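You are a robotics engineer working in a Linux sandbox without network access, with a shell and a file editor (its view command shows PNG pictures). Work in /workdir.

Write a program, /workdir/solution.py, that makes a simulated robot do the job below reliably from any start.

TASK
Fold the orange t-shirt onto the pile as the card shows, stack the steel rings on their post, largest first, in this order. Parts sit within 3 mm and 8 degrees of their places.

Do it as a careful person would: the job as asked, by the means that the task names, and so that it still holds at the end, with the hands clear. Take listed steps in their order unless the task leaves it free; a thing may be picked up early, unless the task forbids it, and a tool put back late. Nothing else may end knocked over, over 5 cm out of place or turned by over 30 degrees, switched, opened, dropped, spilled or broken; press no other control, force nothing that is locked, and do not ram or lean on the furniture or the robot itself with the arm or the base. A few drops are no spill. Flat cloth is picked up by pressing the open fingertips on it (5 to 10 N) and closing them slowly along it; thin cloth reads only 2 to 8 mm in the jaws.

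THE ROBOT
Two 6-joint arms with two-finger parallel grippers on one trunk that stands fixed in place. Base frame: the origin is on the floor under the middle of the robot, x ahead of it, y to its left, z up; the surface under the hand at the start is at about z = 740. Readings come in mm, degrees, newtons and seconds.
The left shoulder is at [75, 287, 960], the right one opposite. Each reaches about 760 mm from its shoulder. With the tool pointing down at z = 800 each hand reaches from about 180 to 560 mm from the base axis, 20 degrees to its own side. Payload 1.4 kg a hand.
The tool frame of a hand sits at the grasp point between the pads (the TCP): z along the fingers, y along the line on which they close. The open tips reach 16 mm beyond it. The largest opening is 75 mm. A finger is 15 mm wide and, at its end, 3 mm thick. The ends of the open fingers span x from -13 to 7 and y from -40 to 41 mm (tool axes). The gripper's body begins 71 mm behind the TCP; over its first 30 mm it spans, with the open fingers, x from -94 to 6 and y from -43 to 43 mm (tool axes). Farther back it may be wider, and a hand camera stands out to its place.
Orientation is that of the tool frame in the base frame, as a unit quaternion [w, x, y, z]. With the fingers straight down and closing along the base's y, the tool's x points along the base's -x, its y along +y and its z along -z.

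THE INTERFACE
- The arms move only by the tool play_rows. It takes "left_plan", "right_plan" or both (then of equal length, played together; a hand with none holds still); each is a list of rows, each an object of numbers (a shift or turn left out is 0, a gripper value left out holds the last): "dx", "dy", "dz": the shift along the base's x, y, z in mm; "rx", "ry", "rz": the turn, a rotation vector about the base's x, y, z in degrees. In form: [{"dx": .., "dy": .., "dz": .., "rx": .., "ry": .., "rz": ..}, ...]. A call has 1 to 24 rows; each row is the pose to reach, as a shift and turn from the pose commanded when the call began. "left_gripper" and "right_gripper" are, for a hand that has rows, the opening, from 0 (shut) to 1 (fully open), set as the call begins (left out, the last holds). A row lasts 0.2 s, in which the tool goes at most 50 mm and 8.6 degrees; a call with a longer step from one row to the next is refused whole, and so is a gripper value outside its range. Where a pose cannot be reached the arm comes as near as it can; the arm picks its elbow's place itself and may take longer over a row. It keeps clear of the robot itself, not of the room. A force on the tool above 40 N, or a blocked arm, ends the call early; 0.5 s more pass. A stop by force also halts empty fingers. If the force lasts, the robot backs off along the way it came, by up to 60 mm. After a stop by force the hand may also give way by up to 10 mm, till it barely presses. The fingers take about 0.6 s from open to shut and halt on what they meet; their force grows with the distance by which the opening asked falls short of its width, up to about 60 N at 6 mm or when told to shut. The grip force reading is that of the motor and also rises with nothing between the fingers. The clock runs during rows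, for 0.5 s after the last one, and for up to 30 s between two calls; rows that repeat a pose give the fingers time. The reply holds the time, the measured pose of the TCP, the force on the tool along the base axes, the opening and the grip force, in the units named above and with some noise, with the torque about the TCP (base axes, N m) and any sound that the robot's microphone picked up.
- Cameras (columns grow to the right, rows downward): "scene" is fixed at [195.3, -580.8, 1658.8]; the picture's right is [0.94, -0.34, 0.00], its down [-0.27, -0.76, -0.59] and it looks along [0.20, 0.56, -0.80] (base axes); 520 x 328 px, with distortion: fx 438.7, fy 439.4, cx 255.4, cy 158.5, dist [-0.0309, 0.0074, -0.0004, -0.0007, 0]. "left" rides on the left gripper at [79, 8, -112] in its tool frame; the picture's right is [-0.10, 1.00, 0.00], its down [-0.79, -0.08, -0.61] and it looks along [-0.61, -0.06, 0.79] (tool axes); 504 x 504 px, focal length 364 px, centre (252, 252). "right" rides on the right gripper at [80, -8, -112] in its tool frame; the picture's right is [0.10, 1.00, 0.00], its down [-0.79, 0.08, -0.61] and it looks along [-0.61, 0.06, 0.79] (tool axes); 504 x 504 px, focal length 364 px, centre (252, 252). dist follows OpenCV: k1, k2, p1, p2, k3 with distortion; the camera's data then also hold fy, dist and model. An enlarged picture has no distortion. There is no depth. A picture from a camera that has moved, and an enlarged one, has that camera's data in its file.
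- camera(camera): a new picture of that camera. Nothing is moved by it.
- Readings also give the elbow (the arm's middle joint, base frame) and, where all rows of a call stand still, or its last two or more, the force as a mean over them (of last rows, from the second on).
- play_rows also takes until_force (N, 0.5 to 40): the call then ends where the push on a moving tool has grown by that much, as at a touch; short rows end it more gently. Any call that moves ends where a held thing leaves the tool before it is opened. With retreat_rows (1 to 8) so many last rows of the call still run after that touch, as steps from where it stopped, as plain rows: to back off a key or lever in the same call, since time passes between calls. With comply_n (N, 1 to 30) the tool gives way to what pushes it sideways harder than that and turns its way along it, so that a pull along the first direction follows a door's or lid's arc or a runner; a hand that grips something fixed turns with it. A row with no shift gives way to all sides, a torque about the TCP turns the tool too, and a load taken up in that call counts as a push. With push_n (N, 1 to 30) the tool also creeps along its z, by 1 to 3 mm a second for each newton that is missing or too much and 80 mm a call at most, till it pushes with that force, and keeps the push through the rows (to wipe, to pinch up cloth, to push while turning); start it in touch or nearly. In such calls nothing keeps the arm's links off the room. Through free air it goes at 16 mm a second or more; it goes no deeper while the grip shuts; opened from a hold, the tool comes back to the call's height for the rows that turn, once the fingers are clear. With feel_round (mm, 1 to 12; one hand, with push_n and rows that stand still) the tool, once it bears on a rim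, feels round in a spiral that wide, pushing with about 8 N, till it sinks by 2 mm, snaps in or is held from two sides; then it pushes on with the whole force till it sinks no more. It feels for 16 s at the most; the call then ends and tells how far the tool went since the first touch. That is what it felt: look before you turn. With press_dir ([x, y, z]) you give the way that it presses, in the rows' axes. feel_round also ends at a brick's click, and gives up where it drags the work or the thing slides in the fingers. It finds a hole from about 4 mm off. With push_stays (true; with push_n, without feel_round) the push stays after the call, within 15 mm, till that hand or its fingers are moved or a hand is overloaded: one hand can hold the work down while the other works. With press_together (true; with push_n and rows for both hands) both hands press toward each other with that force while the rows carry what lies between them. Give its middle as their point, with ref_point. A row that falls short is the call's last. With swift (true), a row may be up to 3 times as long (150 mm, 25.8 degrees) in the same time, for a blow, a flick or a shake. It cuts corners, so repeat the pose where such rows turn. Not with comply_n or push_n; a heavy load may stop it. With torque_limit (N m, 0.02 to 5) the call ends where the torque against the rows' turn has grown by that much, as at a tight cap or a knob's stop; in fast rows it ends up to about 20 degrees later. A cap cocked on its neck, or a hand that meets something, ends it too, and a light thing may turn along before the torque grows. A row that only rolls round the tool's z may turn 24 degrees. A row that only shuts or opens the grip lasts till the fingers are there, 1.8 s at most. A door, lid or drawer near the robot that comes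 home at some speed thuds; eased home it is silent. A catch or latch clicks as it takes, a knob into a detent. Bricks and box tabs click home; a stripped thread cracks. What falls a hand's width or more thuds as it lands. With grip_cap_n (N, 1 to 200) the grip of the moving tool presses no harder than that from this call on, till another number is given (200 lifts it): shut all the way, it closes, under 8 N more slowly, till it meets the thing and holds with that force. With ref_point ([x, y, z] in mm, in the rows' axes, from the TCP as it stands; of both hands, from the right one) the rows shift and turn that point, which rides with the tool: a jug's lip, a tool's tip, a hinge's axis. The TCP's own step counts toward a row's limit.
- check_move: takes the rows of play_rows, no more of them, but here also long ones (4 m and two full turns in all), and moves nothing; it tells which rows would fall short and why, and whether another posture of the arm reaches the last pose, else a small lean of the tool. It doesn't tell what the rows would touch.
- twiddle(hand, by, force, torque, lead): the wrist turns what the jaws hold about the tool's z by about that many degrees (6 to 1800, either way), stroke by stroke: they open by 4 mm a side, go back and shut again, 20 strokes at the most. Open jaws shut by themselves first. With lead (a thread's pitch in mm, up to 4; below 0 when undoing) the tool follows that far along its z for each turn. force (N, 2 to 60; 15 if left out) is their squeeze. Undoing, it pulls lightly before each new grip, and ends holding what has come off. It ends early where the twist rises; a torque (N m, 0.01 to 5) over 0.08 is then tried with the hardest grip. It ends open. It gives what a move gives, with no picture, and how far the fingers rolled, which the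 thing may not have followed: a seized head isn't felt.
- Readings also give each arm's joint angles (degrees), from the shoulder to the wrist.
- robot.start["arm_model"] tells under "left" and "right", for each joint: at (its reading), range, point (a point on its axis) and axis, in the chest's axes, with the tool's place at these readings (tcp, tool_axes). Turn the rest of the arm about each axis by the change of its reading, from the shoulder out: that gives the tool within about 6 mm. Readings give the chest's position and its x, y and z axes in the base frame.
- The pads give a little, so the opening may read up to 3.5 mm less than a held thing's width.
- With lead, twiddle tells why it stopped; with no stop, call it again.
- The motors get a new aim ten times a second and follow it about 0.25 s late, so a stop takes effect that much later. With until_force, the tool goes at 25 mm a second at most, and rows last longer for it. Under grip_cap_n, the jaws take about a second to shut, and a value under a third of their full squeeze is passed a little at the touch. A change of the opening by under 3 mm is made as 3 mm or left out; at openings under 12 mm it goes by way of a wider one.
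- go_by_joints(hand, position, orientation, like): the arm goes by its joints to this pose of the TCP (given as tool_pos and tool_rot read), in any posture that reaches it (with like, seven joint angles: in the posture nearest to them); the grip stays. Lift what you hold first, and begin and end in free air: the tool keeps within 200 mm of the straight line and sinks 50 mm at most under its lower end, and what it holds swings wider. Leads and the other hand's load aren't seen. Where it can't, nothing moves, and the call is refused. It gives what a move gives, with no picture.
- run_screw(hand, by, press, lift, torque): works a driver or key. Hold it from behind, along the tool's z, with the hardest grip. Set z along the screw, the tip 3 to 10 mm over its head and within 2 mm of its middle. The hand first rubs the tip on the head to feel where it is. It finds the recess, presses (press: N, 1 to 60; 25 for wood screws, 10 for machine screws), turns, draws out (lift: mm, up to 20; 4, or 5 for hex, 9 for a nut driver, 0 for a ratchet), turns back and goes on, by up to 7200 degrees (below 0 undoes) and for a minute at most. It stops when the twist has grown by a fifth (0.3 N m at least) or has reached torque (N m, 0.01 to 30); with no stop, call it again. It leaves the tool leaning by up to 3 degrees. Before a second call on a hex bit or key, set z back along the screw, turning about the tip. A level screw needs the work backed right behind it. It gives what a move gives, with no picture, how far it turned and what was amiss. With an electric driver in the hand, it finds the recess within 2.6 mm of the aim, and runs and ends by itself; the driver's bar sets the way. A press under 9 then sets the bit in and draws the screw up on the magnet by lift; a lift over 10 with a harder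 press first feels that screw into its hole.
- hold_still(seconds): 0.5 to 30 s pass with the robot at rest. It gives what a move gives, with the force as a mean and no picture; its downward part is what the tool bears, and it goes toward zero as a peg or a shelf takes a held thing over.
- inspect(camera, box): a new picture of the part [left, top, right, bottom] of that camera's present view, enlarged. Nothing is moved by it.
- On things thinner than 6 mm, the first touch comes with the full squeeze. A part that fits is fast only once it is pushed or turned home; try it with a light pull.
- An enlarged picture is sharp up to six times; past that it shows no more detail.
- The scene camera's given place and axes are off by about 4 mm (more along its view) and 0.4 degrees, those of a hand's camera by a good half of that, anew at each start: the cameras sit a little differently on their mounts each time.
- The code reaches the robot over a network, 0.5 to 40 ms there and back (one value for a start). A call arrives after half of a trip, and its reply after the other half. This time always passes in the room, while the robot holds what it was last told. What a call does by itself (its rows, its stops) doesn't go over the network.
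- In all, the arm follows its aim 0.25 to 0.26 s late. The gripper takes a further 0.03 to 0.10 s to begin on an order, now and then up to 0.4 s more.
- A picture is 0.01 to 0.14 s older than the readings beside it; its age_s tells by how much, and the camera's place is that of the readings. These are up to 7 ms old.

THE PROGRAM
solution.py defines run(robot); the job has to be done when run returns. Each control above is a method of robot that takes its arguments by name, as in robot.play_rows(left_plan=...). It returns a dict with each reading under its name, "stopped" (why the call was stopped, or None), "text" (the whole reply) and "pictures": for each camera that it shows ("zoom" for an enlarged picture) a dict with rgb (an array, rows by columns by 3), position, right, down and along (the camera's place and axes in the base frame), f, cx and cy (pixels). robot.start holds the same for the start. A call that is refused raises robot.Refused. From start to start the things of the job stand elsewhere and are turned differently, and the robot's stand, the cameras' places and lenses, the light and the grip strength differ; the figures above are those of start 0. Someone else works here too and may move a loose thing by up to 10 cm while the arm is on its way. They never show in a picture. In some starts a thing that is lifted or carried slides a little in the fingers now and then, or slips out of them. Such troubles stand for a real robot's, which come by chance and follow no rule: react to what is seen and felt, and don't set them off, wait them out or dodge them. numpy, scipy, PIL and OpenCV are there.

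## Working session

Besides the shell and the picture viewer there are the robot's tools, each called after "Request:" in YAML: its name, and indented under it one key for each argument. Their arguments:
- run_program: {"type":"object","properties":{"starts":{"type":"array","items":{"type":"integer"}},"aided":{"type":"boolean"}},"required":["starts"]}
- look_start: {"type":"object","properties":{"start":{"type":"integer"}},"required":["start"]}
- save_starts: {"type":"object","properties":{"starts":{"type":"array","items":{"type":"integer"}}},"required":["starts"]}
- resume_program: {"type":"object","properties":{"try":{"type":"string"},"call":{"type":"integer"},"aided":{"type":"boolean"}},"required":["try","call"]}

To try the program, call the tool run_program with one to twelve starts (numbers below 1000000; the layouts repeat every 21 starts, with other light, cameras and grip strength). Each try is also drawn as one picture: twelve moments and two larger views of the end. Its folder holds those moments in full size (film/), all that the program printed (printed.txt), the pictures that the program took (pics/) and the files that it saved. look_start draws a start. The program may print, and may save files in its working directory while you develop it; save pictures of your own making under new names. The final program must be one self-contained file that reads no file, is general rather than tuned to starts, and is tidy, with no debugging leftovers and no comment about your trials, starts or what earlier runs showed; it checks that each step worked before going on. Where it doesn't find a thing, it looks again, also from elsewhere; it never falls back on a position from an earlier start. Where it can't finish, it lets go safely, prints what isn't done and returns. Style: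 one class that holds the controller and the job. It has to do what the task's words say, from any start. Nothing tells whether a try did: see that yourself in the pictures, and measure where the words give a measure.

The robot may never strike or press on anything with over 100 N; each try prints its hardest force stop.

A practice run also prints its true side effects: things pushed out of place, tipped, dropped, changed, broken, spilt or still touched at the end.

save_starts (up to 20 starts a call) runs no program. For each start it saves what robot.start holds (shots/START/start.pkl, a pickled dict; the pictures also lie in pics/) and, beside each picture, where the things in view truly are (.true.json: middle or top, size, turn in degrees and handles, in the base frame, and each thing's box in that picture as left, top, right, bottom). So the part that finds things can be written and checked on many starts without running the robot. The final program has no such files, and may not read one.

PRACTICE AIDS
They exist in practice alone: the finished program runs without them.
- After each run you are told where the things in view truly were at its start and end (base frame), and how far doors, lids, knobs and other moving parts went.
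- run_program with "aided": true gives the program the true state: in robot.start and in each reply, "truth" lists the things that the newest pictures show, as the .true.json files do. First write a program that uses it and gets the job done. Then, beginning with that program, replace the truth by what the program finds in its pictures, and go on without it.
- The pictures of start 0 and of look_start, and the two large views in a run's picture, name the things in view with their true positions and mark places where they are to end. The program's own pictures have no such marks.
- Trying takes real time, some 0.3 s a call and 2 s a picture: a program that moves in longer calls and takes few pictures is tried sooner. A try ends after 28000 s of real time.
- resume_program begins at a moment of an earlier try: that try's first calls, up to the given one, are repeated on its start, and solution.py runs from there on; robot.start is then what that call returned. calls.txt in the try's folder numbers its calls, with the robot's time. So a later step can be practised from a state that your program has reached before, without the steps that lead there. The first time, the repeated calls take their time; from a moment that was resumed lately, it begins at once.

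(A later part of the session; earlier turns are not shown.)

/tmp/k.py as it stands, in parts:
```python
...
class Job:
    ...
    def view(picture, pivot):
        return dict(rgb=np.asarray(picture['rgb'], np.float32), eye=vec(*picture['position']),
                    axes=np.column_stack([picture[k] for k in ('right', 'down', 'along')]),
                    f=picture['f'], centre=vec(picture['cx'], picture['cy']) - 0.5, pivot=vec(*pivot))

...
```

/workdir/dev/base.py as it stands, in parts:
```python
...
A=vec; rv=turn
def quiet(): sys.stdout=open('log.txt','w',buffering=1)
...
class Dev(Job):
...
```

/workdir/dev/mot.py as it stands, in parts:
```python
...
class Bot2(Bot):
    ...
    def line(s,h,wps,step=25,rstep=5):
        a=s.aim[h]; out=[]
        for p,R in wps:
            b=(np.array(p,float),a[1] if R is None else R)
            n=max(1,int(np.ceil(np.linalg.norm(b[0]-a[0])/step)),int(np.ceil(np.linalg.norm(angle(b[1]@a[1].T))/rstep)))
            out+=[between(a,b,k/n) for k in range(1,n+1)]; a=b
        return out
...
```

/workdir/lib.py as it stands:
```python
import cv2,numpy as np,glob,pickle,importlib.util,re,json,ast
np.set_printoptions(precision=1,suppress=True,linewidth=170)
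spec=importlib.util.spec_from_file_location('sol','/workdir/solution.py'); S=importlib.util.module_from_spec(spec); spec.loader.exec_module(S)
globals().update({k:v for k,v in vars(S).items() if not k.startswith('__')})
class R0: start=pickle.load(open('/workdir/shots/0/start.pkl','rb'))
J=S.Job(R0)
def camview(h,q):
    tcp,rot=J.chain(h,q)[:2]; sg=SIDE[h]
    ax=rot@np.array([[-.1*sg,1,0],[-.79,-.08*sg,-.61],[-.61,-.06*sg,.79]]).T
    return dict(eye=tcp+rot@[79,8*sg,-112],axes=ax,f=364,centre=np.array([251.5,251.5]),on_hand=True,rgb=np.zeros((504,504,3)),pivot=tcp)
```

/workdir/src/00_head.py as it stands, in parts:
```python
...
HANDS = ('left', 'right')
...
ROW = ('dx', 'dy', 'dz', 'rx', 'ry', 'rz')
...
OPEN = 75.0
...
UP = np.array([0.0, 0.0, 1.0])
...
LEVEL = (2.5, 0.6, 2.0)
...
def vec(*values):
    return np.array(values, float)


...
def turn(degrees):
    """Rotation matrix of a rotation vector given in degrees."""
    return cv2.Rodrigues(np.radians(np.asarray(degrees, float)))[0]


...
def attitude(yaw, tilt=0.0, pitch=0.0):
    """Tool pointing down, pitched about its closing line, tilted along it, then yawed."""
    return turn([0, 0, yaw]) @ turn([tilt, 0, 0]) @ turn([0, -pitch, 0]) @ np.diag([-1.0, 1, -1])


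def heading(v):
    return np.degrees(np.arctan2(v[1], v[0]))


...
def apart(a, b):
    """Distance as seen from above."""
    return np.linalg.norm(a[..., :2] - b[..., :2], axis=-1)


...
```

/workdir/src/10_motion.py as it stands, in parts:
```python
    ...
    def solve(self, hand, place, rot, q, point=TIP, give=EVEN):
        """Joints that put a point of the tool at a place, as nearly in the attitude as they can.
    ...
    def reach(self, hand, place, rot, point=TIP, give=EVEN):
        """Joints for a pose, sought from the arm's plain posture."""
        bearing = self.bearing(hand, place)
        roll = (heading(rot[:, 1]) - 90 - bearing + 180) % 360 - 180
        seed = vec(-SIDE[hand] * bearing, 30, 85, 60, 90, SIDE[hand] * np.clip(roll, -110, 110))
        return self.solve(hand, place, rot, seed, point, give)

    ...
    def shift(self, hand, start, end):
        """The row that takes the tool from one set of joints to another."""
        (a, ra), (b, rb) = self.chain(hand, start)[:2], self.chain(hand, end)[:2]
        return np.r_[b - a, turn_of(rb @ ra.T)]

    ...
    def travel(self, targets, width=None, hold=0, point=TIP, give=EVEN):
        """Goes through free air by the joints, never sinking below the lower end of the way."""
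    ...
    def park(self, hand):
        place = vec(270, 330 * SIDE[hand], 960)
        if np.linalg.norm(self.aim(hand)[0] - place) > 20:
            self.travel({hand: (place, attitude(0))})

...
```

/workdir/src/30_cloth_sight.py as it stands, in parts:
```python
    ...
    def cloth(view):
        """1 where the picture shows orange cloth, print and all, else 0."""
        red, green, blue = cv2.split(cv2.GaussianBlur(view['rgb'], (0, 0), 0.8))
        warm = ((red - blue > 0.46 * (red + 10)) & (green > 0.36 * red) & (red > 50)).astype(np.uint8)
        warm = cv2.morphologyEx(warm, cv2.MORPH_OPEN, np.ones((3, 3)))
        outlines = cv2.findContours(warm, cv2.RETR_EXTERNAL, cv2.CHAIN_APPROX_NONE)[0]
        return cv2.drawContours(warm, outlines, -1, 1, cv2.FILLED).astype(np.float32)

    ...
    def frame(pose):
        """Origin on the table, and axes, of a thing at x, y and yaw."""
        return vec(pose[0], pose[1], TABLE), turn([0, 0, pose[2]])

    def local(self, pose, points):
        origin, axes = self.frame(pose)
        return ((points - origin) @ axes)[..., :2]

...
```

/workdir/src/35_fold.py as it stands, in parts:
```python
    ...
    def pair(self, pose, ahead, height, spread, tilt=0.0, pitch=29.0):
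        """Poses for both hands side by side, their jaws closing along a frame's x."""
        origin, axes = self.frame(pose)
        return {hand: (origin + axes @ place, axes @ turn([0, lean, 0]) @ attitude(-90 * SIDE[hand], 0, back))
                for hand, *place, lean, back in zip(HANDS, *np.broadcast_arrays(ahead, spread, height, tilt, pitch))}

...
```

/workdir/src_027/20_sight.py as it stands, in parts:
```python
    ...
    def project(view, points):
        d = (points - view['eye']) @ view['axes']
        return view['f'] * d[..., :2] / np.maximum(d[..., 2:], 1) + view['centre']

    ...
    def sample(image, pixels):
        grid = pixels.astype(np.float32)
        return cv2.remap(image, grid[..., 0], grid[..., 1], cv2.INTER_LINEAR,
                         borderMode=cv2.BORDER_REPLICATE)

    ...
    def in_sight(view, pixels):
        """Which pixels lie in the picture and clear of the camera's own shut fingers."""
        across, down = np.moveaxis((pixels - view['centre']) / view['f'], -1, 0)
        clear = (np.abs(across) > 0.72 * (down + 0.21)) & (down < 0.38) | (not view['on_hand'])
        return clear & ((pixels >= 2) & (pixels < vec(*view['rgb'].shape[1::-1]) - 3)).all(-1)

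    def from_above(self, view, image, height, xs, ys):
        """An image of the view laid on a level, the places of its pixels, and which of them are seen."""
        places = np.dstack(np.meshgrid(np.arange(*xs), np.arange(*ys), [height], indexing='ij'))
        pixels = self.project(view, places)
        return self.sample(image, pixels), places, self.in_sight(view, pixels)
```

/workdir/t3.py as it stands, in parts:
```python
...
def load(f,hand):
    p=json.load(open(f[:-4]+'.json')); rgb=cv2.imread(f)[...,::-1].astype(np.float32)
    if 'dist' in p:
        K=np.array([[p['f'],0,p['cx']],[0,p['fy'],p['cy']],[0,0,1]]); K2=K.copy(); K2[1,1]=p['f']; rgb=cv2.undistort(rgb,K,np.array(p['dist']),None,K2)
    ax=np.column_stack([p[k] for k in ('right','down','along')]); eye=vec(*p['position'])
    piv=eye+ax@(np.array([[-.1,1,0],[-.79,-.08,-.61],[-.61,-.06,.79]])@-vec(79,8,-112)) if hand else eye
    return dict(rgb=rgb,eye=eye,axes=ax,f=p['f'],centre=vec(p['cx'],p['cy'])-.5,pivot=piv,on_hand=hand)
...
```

View /workdir/pics/m.png

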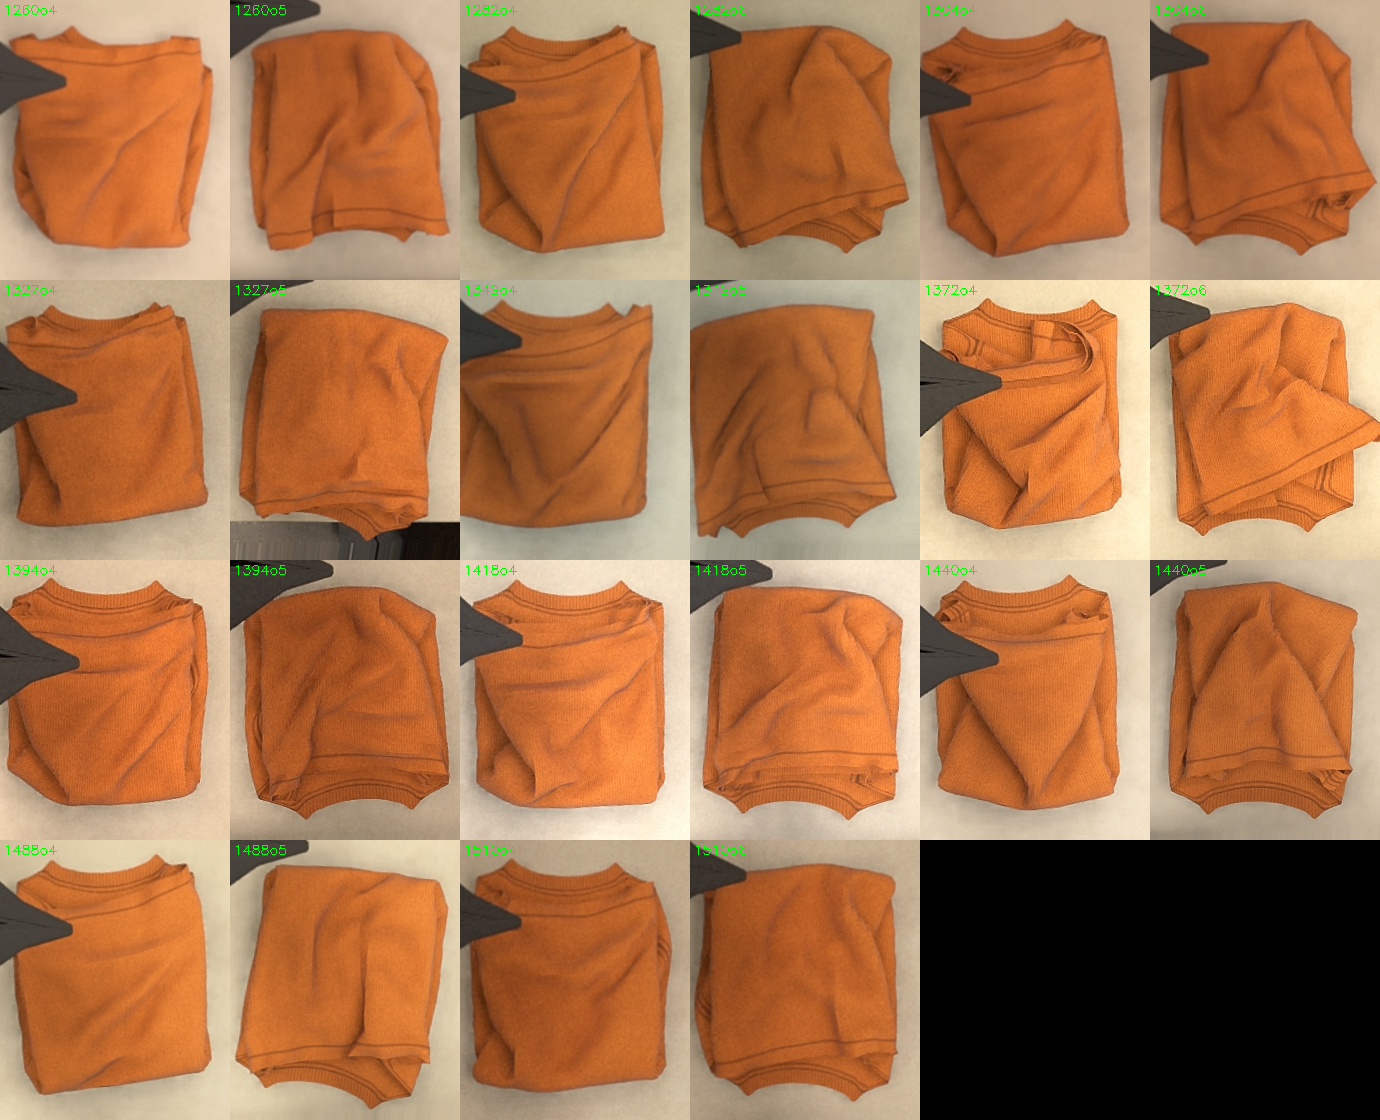

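```bash
cd /workdir; for d in runs/027_*; do echo "$d $(sed -n '/freed/,/CHECK turn/p' $d/log.txt | grep -E '^  box|shoved' | sed -E 's/ends.*//; s/shoved.*np.float64\(([-0-9]+).*/spin \1/' | tr '\n' ' ')"; done
cat > s3.py <<'E'
from lib import *
import sys
def disc(view,height):
    rgb=cv2.GaussianBlur(view['rgb'],(0,0),0.8); cloth=J.cloth(view)>0
    ratio=rgb[...,1]/(rgb[...,0]+1)
    yellow=cloth&(ratio>1.3*np.median(ratio[cloth]))&(rgb[...,2]<0.5*rgb[...,1])
    m,places,seen=J.from_above(view,np.float32(yellow),height,(100,560),(-480,120))
    m=cv2.morphologyEx(np.uint8(m*seen>0.5),cv2.MORPH_OPEN,np.ones((3,3)))
    c=places.reshape(-1,3)[cv2.blur(np.float32(m),(61,61)).argmax()]
    P=places[(m>0)&(apart(places,c)<60)][:,:2]
    w,V=np.linalg.eigh(np.cov(P.T))
    return P.mean(0),(heading(V[:,1])+90)%180-90,len(P),np.sqrt(w)
out=[]
for f in sorted(glob.glob('runs/02[2-7]*/v001_p0right.pkl')):
    v=pickle.load(open(f,'rb')); v['rgb']=v['rgb'].astype(np.float32)
    t=max([t for t in v['truth'] if t['name'].startswith('folded')],key=lambda t:t['centre'][2]); pile=vec(*t['centre'][:2],t['yaw']+90)
    c,a,n,w=disc(v,782); e=J.local(pile,vec(*c,0)); out.append([*e,a-pile[2],n,*w])
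    print(f[5:18],e,round(a-pile[2],1),n,w)
print(np.mean(out,0),np.std(out,0))
E
python3 s3.py
```

```text
runs/027_start1260   box [370.5 222.8  -6.1] [203.9 180.8]    spin -185   box [304.4 227.8   3.9] [202.2 186.4]  
runs/027_start1282   box [387.6 212.3   1.6] [207.1 182.3]    spin 190   box [314.5 228.9 -20.3] [210.2 186.7]    spin 23   box [343.8 206.3   0.5] [210.3 187.5]  
runs/027_start1304   box [378.4 231.5   6.5] [212.4 182.1]    spin 185   box [317.8 255.8 -35. ] [213.6 190.2]    spin 40   box [344.1 215.1   0.4] [215.5 191.6]  
runs/027_start1327   box [418.1 164.1   5.9] [204.4 185.7]    spin 186   box [300.5 230.3  -6.5] [204.8 185.8]  
runs/027_start1349   box [382.9 250.6  -0.4] [208.6 189.6]    spin -191   box [314.9 207.8   5.8] [211.3 190.2]  
runs/027_start1372   box [402.7 244.4   1.5] [210.5 173.3]    spin 190   box [350.5 257.5 -47.3] [208.  173.2]    spin 54   box [335.1 217.    4.1] [212.5 178.6]  
runs/027_start1394   box [389.5 205.9  -2.2] [209.5 191.3]    spin -189   box [299.1 222.5   4.6] [212.1 194.5]  
runs/027_start1418   box [389.  160.2  -0. ] [212.4 185. ]    spin -191   box [320.3 232.   -3. ] [213.3 188.2]  
runs/027_start1440   box [388.6 243.7   1.7] [214.3 176.5]    spin 190   box [297.1 218.3  -3.3] [217.  177.9]  
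runs/027_start1463   box [419.5 205.2  -4.1] [400.5 239.5]    spin -187   box [371.2 255.5  43.3] [188.6 253.1]    spin -49   box [328.7 219.   10.7] [190.1 210.6]    spin -12   box [329.7 219.   10.5] [189.4 211.3]  
runs/027_start1488   box [392.2 254.1   5.3] [214.9 187. ]    spin 186   box [308.5 220.8  -9.5] [220.5 184.6]  
runs/027_start1510   box [386.2 165.3   0.4] [213.1 191.3]    spin 191   box [313.3 224.  -16.6] [217.2 192.8]    spin 19   box [338.1 210.1  -0.5] [218.6 193.8]  
022_start1005 [-24.4   1.8] 42.8 2215 [11.1 19.6]
022_start756/ [-15.1   3.9] 40.8 2245 [11.1 20.6]
022_start781/ [18.6 20.8] -50.1 106 [1.4 6.4]
022_start799/ [-3.8 -5.2] 45.2 2145 [10.8 20.7]
022_start830/ [-15.1   1.5] 51.9 1830 [ 9.2 19.8]
022_start845/ [-20.4   3.5] 46.6 2212 [11.1 20.5]
022_start880/ [-20.4   9. ] 51.0 464 [ 3.6 20.5]
022_start885/ [-12.6  16.7] 43.6 2314 [11.3 21. ]
022_start911/ [-20.9  -6.2] 44.3 2150 [10.9 20.2]
022_start938/ [-16.8   1.1] 41.6 2157 [11.  20.2]
022_start961/ [-10.8  10.8] 43.0 2214 [11.1 20.4]
022_start983/ [-13.6 -15.2] 47.1 2100 [10.8 19.4]
025_start1008 [-14.5   6.1] 40.8 2184 [11.1 20.6]
025_start1030 [-9.4 -8.6] 45.0 2252 [11.1 20. ]
025_start1052 [-27.2  -5.2] 46.4 2109 [10.8 19.6]
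025_start1075 [19.4 18.2] -56.1 40 [1.1 3. ]
025_start1097 [-22.6   5.4] 46.4 2244 [11.1 20.6]
025_start1120 [ -6.  -10.5] 48.1 2114 [10.7 20.1]
025_start1142 [-14.7  -6.7] 43.9 2144 [10.9 19.9]
025_start1165 [-3.6 10.1] 46.6 2263 [11.1 21. ]
025_start1188 [ 0.5 16. ] 47.1 2367 [11.3 21.6]
025_start1211 [-16.4  -1.4] 41.9 2219 [11.1 20.7]
025_start1236 [-24.9   2.1] 43.1 2210 [11.2 20.1]
025_start1258 [-25.   2.] 51.2 271 [ 2.8 20.6]
027_start1260 [-15.7   7.9] 41.3 2079 [10.7 20.5]
027_start1282 [-11.   -9.7] 45.3 2202 [11.  19.9]
027_start1304 [-27.2  -7.6] 47.0 2067 [10.8 20. ]
027_start1327 [17.9 22.8] -51.0 225 [2.1 9.4]
027_start1349 [-17.5   2.9] 46.4 2217 [11.1 20.6]
027_start1372 [ -7.9 -12.9] 48.5 2087 [10.6 19.6]
027_start1394 [-18.6  -8.8] 44.7 2185 [11. 20.]
027_start1418 [-14.9  -0.4] 52.8 1755 [ 8.8 19.7]
027_start1440 [ 4.5 10.4] 46.7 2324 [11.2 21.2]
027_start1463 [-16.6   2.3] 41.9 2279 [11.3 20.3]
027_start1488 [-25.5   0.2] 42.8 2164 [11.1 19.6]
027_start1510 [-20.5   8.1] 51.3 467 [ 3.7 20.9]
[ -12.6    2.4   37.5 1850.6    9.5   19.1] [ 12.    9.5  27.3 722.4   3.2   4. ]
```

```bash
cd /workdir; cat > s4.py <<'E'
from lib import *
ims=[]
for f in sorted(glob.glob('runs/027*/v001_p0right.pkl'))+sorted(glob.glob('runs/025*/v001_p0right.pkl')):
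    v=pickle.load(open(f,'rb')); v['rgb']=v['rgb'].astype(np.float32)
    t=max([t for t in v['truth'] if t['name'].startswith('folded')],key=lambda t:t['centre'][2]); x,y=t['centre'][:2]
    im=J.from_above(v,v['rgb'],782,(x-150,x+150),(y-135,y+135))[0]
    c=im[100:180,95:175].reshape(-1,3); r=c[:,1]/(c[:,0]+1); br=c[:,0]>100
    print(f[5:18],np.median(c[br&(r>np.percentile(r[br],85))],0),np.median(im[60:80,60:100].reshape(-1,3),0))
    ims.append(cv2.resize(np.uint8(im[::-1,::-1,::-1]),None,fx=.6,fy=.6))
cv2.imwrite('pics/m.png',np.vstack([np.hstack(ims[i:i+8]) for i in range(0,len(ims),8)]))
E
python3 s4.py
```

```text
027_start1260 [255.  252.7 103. ] [239.5 139.4  60.3]
027_start1282 [231.2 197.6  41. ] [180.1  94.7  33.2]
027_start1304 [253.5 227.8  64.4] [189.9 103.8  44.5]
027_start1327 [253.7 227.   69.1] [193.  100.6  35.4]
027_start1349 [255.  236.2  60.7] [204.7 110.   44. ]
027_start1372 [254.9 229.   91.1] [225.  115.1  41.3]
027_start1394 [233.9 199.   50.4] [188.5  97.6  37.9]
027_start1418 [246.9 227.7  87.1] [200.8 107.8  43.3]
027_start1440 [255.  252.   99.5] [215.5 119.3  49.7]
027_start1463 [244.8 201.2  45.8] [184.6  91.6  32.1]
027_start1488 [255.  242.2  97. ] [227.5 122.1  44.5]
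027_start1510 [255.  235.3  81.1] [199.6 100.5  37.2]
025_start1008 [249.1 239.3  95.4] [201.3 112.8  47. ]
025_start1030 [254.4 207.4  42.8] [208.  101.9  35.3]
025_start1052 [244.2 208.8  58.7] [180.9  92.1  34.8]
025_start1075 [238.3 203.   54.9] [148.3  73.7  27.8]
025_start1097 [254.5 214.1  53.4] [193.9  98.8  38.6]
025_start1120 [238.4 211.1  63.5] [189.  100.9  39.4]
025_start1142 [250.  228.9  82.6] [215.6 116.   43.3]
025_start1165 [244.1 215.   60. ] [177.7  94.5  38.1]
025_start1188 [236.5 220.2  73.8] [184.6 103.2  43. ]
025_start1211 [251.1 222.   58.1] [184.   99.2  40.8]
025_start1236 [216.4 181.2  40.7] [167.9  86.   32.4]
025_start1258 [224.5 200.1  46.2] [153.1  82.7  30. ]
```

View /workdir/pics/m.png

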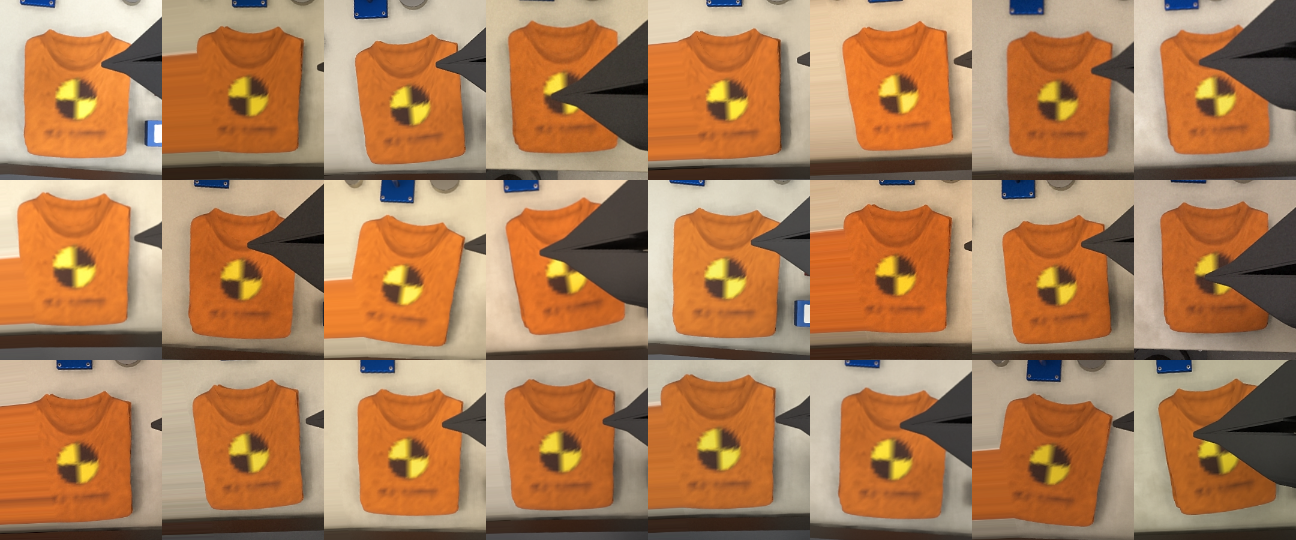

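```bash
cd /workdir; cat > s5.py <<'E'
from lib import *
acc=0;n=0;out=[]
for f in sorted(glob.glob('runs/02[0-7]*/v002_scene.pkl')):
    v=pickle.load(open(f,'rb')); v['rgb']=v['rgb'].astype(np.float32)
    T=[t for t in v['truth'] if t['name'].startswith('folded') and t['centre'][2]>765]
    if not T: continue
    t=T[0]; pile=vec(*t['centre'][:2],t['yaw']+90); o,ax=J.frame(pile)
    g=np.dstack(np.meshgrid(np.arange(-150,151.),np.arange(-130,131.),[41.],indexing='ij'))
    px=J.project(v,o+g@ax.T); im=J.sample(v['rgb'],px); cl=J.sample(J.cloth(v),px)
    if cl[60:240,60:200].mean()<0.98 or not J.in_sight(v,px).all(): continue
    r=im[...,1]/(im[...,0]+1); y=(cl>0.5)&(r>1.35*np.median(r[cl>0.5]))&(np.hypot(g[...,0],g[...,1])<60)&(im[...,0]>np.median(im[cl>.5][:,0]))
    P=g[y][:,:2]; c=P.mean(0); w,V=np.linalg.eigh(np.cov(P.T))
    out.append([*c,(heading(V[:,1])+90)%180-90,len(P)])
    acc=acc+cv2.warpAffine(im/np.median(im[cl>.5][:,0])*200,np.float32([[1,0,-c[1]],[0,1,-c[0]]]),im.shape[1::-1]); n+=1
print(n,np.median(out,0),np.mean(out,0),np.std(out,0),t)
acc2=0;m=0
for f in sorted(glob.glob('runs/02[2-7]*/v001_p0right.pkl')):
    v=pickle.load(open(f,'rb')); v['rgb']=v['rgb'].astype(np.float32)
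    t=max([t for t in v['truth'] if t['name'].startswith('folded')],key=lambda t:t['centre'][2]); pile=vec(*t['centre'][:2],t['yaw']+90); o,ax=J.frame(pile)
    if not -205<pile[1]<-140: continue
    px=J.project(v,o+g@ax.T); im=J.sample(v['rgb'],px); cl=J.sample(J.cloth(v),px)
    r=im[...,1]/(im[...,0]+1); y=(cl>0.5)&(r>1.35*np.median(r[cl>0.5]))&(np.hypot(g[...,0]+15,g[...,1])<60)&(im[...,0]>np.median(im[cl>.5][:,0]))
    P=g[y][:,:2]; c=P.mean(0); w,V=np.linalg.eigh(np.cov(P.T)); a=(heading(V[:,1])+90)%180-90-45
    px=J.project(v,o+(g@turn([0,0,a]).T+[*c,0])@ax.T); acc2=acc2+J.sample(v['rgb'],px)/np.median(im[cl>.5][:,0])*200; m+=1
ims=[]
for a in (acc/n,acc2/m):
    im=cv2.resize(np.uint8(a.clip(0,255))[::-1,::-1,::-1],None,fx=2,fy=2)
    for u in (-120,-110,-100,-90,90,100,110,120): cv2.line(im,(0,300-2*u),(520,300-2*u),(255,0,0) if abs(u)!=100 else (0,0,255),1)
    for u in (-100,-90,-80,80,90,100): cv2.line(im,(260-2*u,0),(260-2*u,600),(255,0,0) if abs(u)!=100 else (0,0,255),1)
    ims.append(im)
cv2.imwrite('pics/m.png',np.hstack(ims))
E
python3 s5.py
```

```text
3 [ -12.3    7.4   46.2 1544. ] [ -16.     7.1   46.7 1530.3] [ 5.6  6.5  1.4 20. ] {'name': 'folded orange t-shirt', 'centre': [305.0, -255.0, 771.0], 'size': [189.0, 229.0, 21.0], 'yaw': -84.0, 'tilt': 0, 'foot_top_z': [761.0, 782.0]}
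```

View /workdir/pics/m.png

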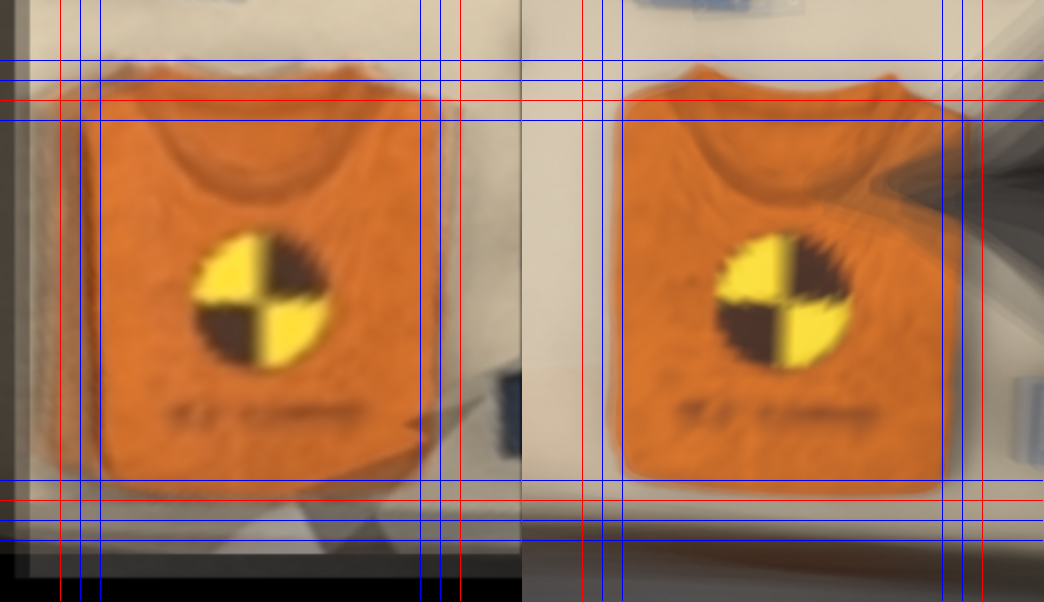

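```bash
cd /workdir; cat dev/p2.py; cat > dev/p3.py <<'E'

def run(robot):
    quiet(); b=Dev(robot); b.bend=52; pile=A(290,-150,0)
    b.travel(b.pair(pile,20,200,A(66,-66),-20),OPEN,give=LEVEL)
    def ok(h,place,rot):
        q=b.solve(h,place,rot,b.goal[h],give=LEVEL)
        r=robot.check_move(**{h+'_plan':[dict(zip(ROW,map(float,b.shift(h,b.sent[h],q))))]})
        return 'fall short' not in r['text'].replace('nothing would fall short','').replace('No row would fall short',''),r['text']
    print(ok('left',*b.pair(pile,0,200,A(66,-66),-20)['left']))
    for y in (-100,-240):
        pile=A(290,y,0); pitch=A(np.interp(y,(-230,-130),(42,30)),29)
        b.travel(b.pair(pile,20,200,A(66,-66),-20,pitch),OPEN,give=LEVEL)
        for z in (814,830,846,862):
            row=[]
            for x in (215,235,255,275):
                for h in HANDS:
                    lo,hi=-60,30
                    for _ in range(4):
                        m=(lo+hi)/2
                        if ok(h,*b.pair(pile,x-290,z-740,A(66,-66),m,pitch)[h])[0]: hi=m
                        else: lo=m
                    row.append(round(hi))
            print(y,z,row)
E
./mk.sh src/00_head.py src/10_motion.py src/20_sight.py src/30_cloth_sight.py src/35_fold.py dev/base.py dev/p3.py; head -c 600 runs/021_start0/log.txt; cat runs/026*/log.txt | head -5 | cut -c1-300
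```

```text
def run(robot):
    quiet(); b=C(robot); b.bend=52
    b.travel(b.pair(A(300,-170,0),0,180,A(64,-64),-10),60)
    def chk(T):
        plans={}; s=''
        for h,(p,r) in T.items():
            rows=[]
            for up in (70,0):
                q=b.reach(h,p+up*UP,r,give=LEVEL); rows.append(dict(zip(ROW,map(float,b.shift(h,b.sent[h],q)))))
            plans[h+'_plan']=rows; at,now=b.pose(h,q); s+=f' {h[0]} el{q[2]:.0f} m{np.linalg.norm(at-p):.0f} {turn_of(r.T@now).round()}'
        try: t=robot.check_move(**plans)['text'].replace('\n',' ')
        except Exception as e: t=str(e)
        import re
        print(s,'|',re.findall(r'(left|right|would meet[^;]*; short by [\d.]+|all rows[^.]*)',t)[:6] or t[:80])
    for y in (-92,-170,-255):
        for tilt in (0,10,20):
            for x in (200,170):
                print(y,tilt,x,end=''); chk(b.pair(A(x,y,0),0,60,A(64,-64),tilt,A(np.interp(y,(-230,-130),(42,30)),29)))
    for y in (-92,-170,-255):
        for tilt in (-25,-45):
            print('far',y,tilt,end=''); chk(b.pair(A(425,y,0),0,280,A(64,-64),tilt,A(45,29)))
-35 270 215
    left [ -22.    9.  172.  -15.   47. -115.] miss 0 [ 4. -8. -4.]    right [ 75.  45. 107. -10. 112. -31.] miss 0 [-0.  0.  0.]
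    left hand would fall short: row 2 (row 2: the arm would meet the robot's body; short by 44.0 mm and 5.0 degrees; another posture of the arm reaches the last pose) right hand would fall short: row 2 (row 2: the arm would meet the robot's body; short by 51.0 mm and 0.0 degrees; no clear posture reaches the last pose from here; it 
-35 300 215
    left [ -17.   15.  172.  -30.   49. -109.] miss 0 [ 0. -6. -0.]    right [ 71.  46. 105. -10. 110. -34.] mi-92 0 200 l el132 m0 [ 0.  0. -0.] r el159 m0 [0. 0. 0.] | ['left', "would meet the robot's body; short by 45.0", 'right', "would meet the robot's body; short by 48.0"]
-92 0 170 l el135 m0 [ 0.  0. -0.] r el164 m0 [0. 0. 0.] | ['left', "would meet the robot's body; short by 67.0", 'right', "would meet the robot's body; short by 66.0"]
-92 10 200 l el126 m0 [ 0.  0. -0.] r el151 m0 [0. 0. 0.] | ['left', "would meet the robot's body; short by 24.0", 'right', "would meet the robot's body; short by 26.0"]
-92 10 170 l el131 m0 [ 0.  0. -0.] r el157 m0 [0. 0. 0.] | ['left', "would meet the robot's body; short by 61.0", 'right', "would meet the robot's body; short by 60.0"]
-92 20 200 l el120 m0 [0. 0. 0.] r el143 m0 [0. 0. 0.] | every row is in reach
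```

```bash
cd /workdir; cat > dev/p3.py <<'E'

def run(robot):
    quiet(); b=Dev(robot); b.bend=52; pile=A(290,-150,0)
    def ok(h,place,rot):
        rows=[]
        for up in (70,0):
            q=b.reach(h,place+up*UP,rot,give=LEVEL); rows.append(dict(zip(ROW,map(float,b.shift(h,b.sent[h],q)))))
        return 'every row is in reach' in robot.check_move(**{h+'_plan':rows})['text']
    for y in (-100,-240):
        pile=A(290,y,0); pitch=A(np.interp(y,(-230,-130),(42,30)),29)
        b.travel(b.pair(pile,20,200,A(76,-76),-20,pitch),OPEN,give=LEVEL)
        for z in (814,830,846,862):
            row=[]
            for x in (215,235,255,275):
                for h in HANDS:
                    lo,hi=-60,30
                    for _ in range(4):
                        m=(lo+hi)/2
                        if ok(h,*b.pair(pile,x-290,z-740,A(66,-66),m,pitch)[h]): hi=m
                        else: lo=m
                    row.append(round(hi))
            print(y,z,row)
    b.park('left')
    for y in (-60,-150,-290):
        b.travel({'right':(A(300,y,900),attitude(0))})
        for name,rot in (('a0',attitude(0)),('a0 p-15',attitude(0,0,-15)),('a0 p-30',attitude(0,0,-30)),('a90',attitude(90,0,0)),('a90 t',turn([0,20,0])@attitude(90,0,10))):
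            print(y,name,[x for x in (175,190,205,220,235) if ok('right',A(x,y,800),rot)])
E
./mk.sh src/00_head.py src/10_motion.py src/20_sight.py src/30_cloth_sight.py src/35_fold.py dev/base.py dev/p3.py
```

```text
(no output)
```

Request:
run_program:
  starts: [5]
  aided: true

```text
start 5: the program ran to its end; ended at 38 s after 337 calls; force stops 0; side effects: none; picture: runs/029_start5/film.png
truly, at the start (base frame, mm): orange t-shirt middle [458.0, 316.0, 742.0], its own corners (two of the hem, then the upper outer ends) [[232.0, 142.0, 742.0], [221.0, 475.0, 742.0], [564.0, 572.0, 743.0], [581.0, 68.0, 743.0]], the middle of its top edge [661.0, 323.0, 742.0], 100% lying open; large ballast ring middle [480.0, -180.0, 746.0], turned -90.0 degrees; medium ballast ring middle [602.0, -74.0, 746.0], turned 22.0 degrees; small ballast ring middle [553.0, -212.0, 746.0], turned 129.0 degrees; tiny ballast ring middle [671.0, -268.0, 746.0], turned 53.0 degrees; brown carton left bottom flap middle [250.0, -560.0, 748.0], turned to 0.0 degrees (shut 90.0, open 0.0); probe box middle [230.0, -360.0, 755.0], turned -87.0 degrees; brown carton left wall middle [335.0, -560.0, 748.0], turned to 2.0 degrees (shut 90.0, open 0.0); brown carton front bottom flap middle [246.0, -595.0, 742.0], turned to 0.0 degrees (shut 90.0, open 0.0); gauge block box middle [320.0, -360.0, 754.0], turned -94.0 degrees; folded orange t-shirt middle [285.0, -98.0, 771.0], turned -88.0 degrees; brown carton middle [335.0, -595.0, 742.0], turned -90.0 degrees; folded orange t-shirt middle [295.0, -94.0, 750.0], turned -91.0 degrees; load cell box middle [410.0, -360.0, 760.0], turned -85.0 degrees; brown carton left top flap middle [420.0, -560.0, 748.0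], turned to 0.0 degrees (shut 90.0, open 0.0); brown carton front top flap middle [424.0, -595.0, 742.0], turned to 0.0 degrees (shut 90.0, open 0.0)
truly, at the end (base frame, mm): orange t-shirt middle [458.0, 316.0, 742.0], its own corners (two of the hem, then the upper outer ends) [[232.0, 142.0, 742.0], [221.0, 475.0, 742.0], [564.0, 572.0, 743.0], [581.0, 68.0, 743.0]], the middle of its top edge [661.0, 323.0, 742.0], 100% lying open; large ballast ring middle [480.0, -180.0, 746.0], turned -90.0 degrees; medium ballast ring middle [602.0, -74.0, 746.0], turned 22.0 degrees; small ballast ring middle [553.0, -212.0, 746.0], turned 129.0 degrees; tiny ballast ring middle [671.0, -268.0, 746.0], turned 53.0 degrees; gauge block box middle [320.0, -360.0, 754.0], turned -94.0 degrees; probe box middle [230.0, -360.0, 755.0], turned -87.0 degrees; load cell box middle [410.0, -360.0, 760.0], turned -85.0 degrees; folded orange t-shirt middle [285.0, -98.0, 771.0], turned -88.0 degrees; folded orange t-shirt middle [295.0, -94.0, 750.0], turned -91.0 degrees; address label middle [560.0, -380.0, 815.0], turned -90.0 degrees; brown carton left wall middle [335.0, -560.0, 748.0], turned to 2.0 degrees (shut 90.0, open 0.0); brown carton left bottom flap middle [250.0, -560.0, 748.0], turned to 0.0 degrees (shut 90.0, open 0.0); label feeder middle [586.0, -380.0, 777.0], turned -90.0 degrees; brown carton left top flap middle [420.0, -560.0, 748.0], turned to 0.0 degrees (shut 90.0, open 0.0); brown carton middle [335.0, -595.0, 742.0], turned -90.0 degrees
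truly, parts that move: brown carton left bottom flap turns from 90 (shut) to 0 (open) degrees: 0 at the start, 0 to 0 on the way, 0 at the end; brown carton left wall turns from 90 (shut) to 0 (open) degrees: 2 at the start, 2 to 2 on the way, 2 at the end; brown carton front bottom flap turns from 90 (shut) to 0 (open) degrees: 0 at the start, 0 to 0 on the way, 0 at the end; brown carton left top flap turns from 90 (shut) to 0 (open) degrees: 0 at the start, 0 to 0 on the way, 0 at the end; brown carton front top flap turns from 90 (shut) to 0 (open) degrees: 0 at the start, 0 to 0 on the way, 0 at the end
```

```bash
cd /workdir; cat runs/029*/log.txt | cut -c1-200
```

```text
-100 814 [8, 8, -9, -9, -26, -26, -38, -38]
-100 830 [-4, 2, -15, -15, -32, -32, -38, -43]
-100 846 [-15, -15, -26, -26, -38, -38, -49, -49]
-100 862 [-32, -32, -38, -38, -49, -49, -54, -54]
-240 814 [8, 8, -9, -9, -26, -26, -38, -49]
-240 830 [2, 2, -15, -15, -32, -32, -38, -49]
-240 846 [-9, -15, -26, -32, -38, -38, -49, -54]
-240 862 [-26, -15, -32, -32, -49, -38, -54, -54]
-60 a0 [175, 190, 205, 220, 235]
-60 a0 p-15 [175, 190, 205, 220, 235]
-60 a0 p-30 [175, 190, 205, 220, 235]
-60 a90 [235]
-60 a90 t [205, 220, 235]
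-150 a0 [175, 190, 205, 220, 235]
-150 a0 p-15 [175, 190, 205, 220, 235]
-150 a0 p-30 [175, 190, 205, 220, 235]
-150 a90 [235]
-150 a90 t [205, 220, 235]
-290 a0 [235]
-290 a0 p-15 [205, 220, 235]
-290 a0 p-30 [175, 190, 205, 220, 235]
-290 a90 [235]
-290 a90 t [205, 220, 235]
```

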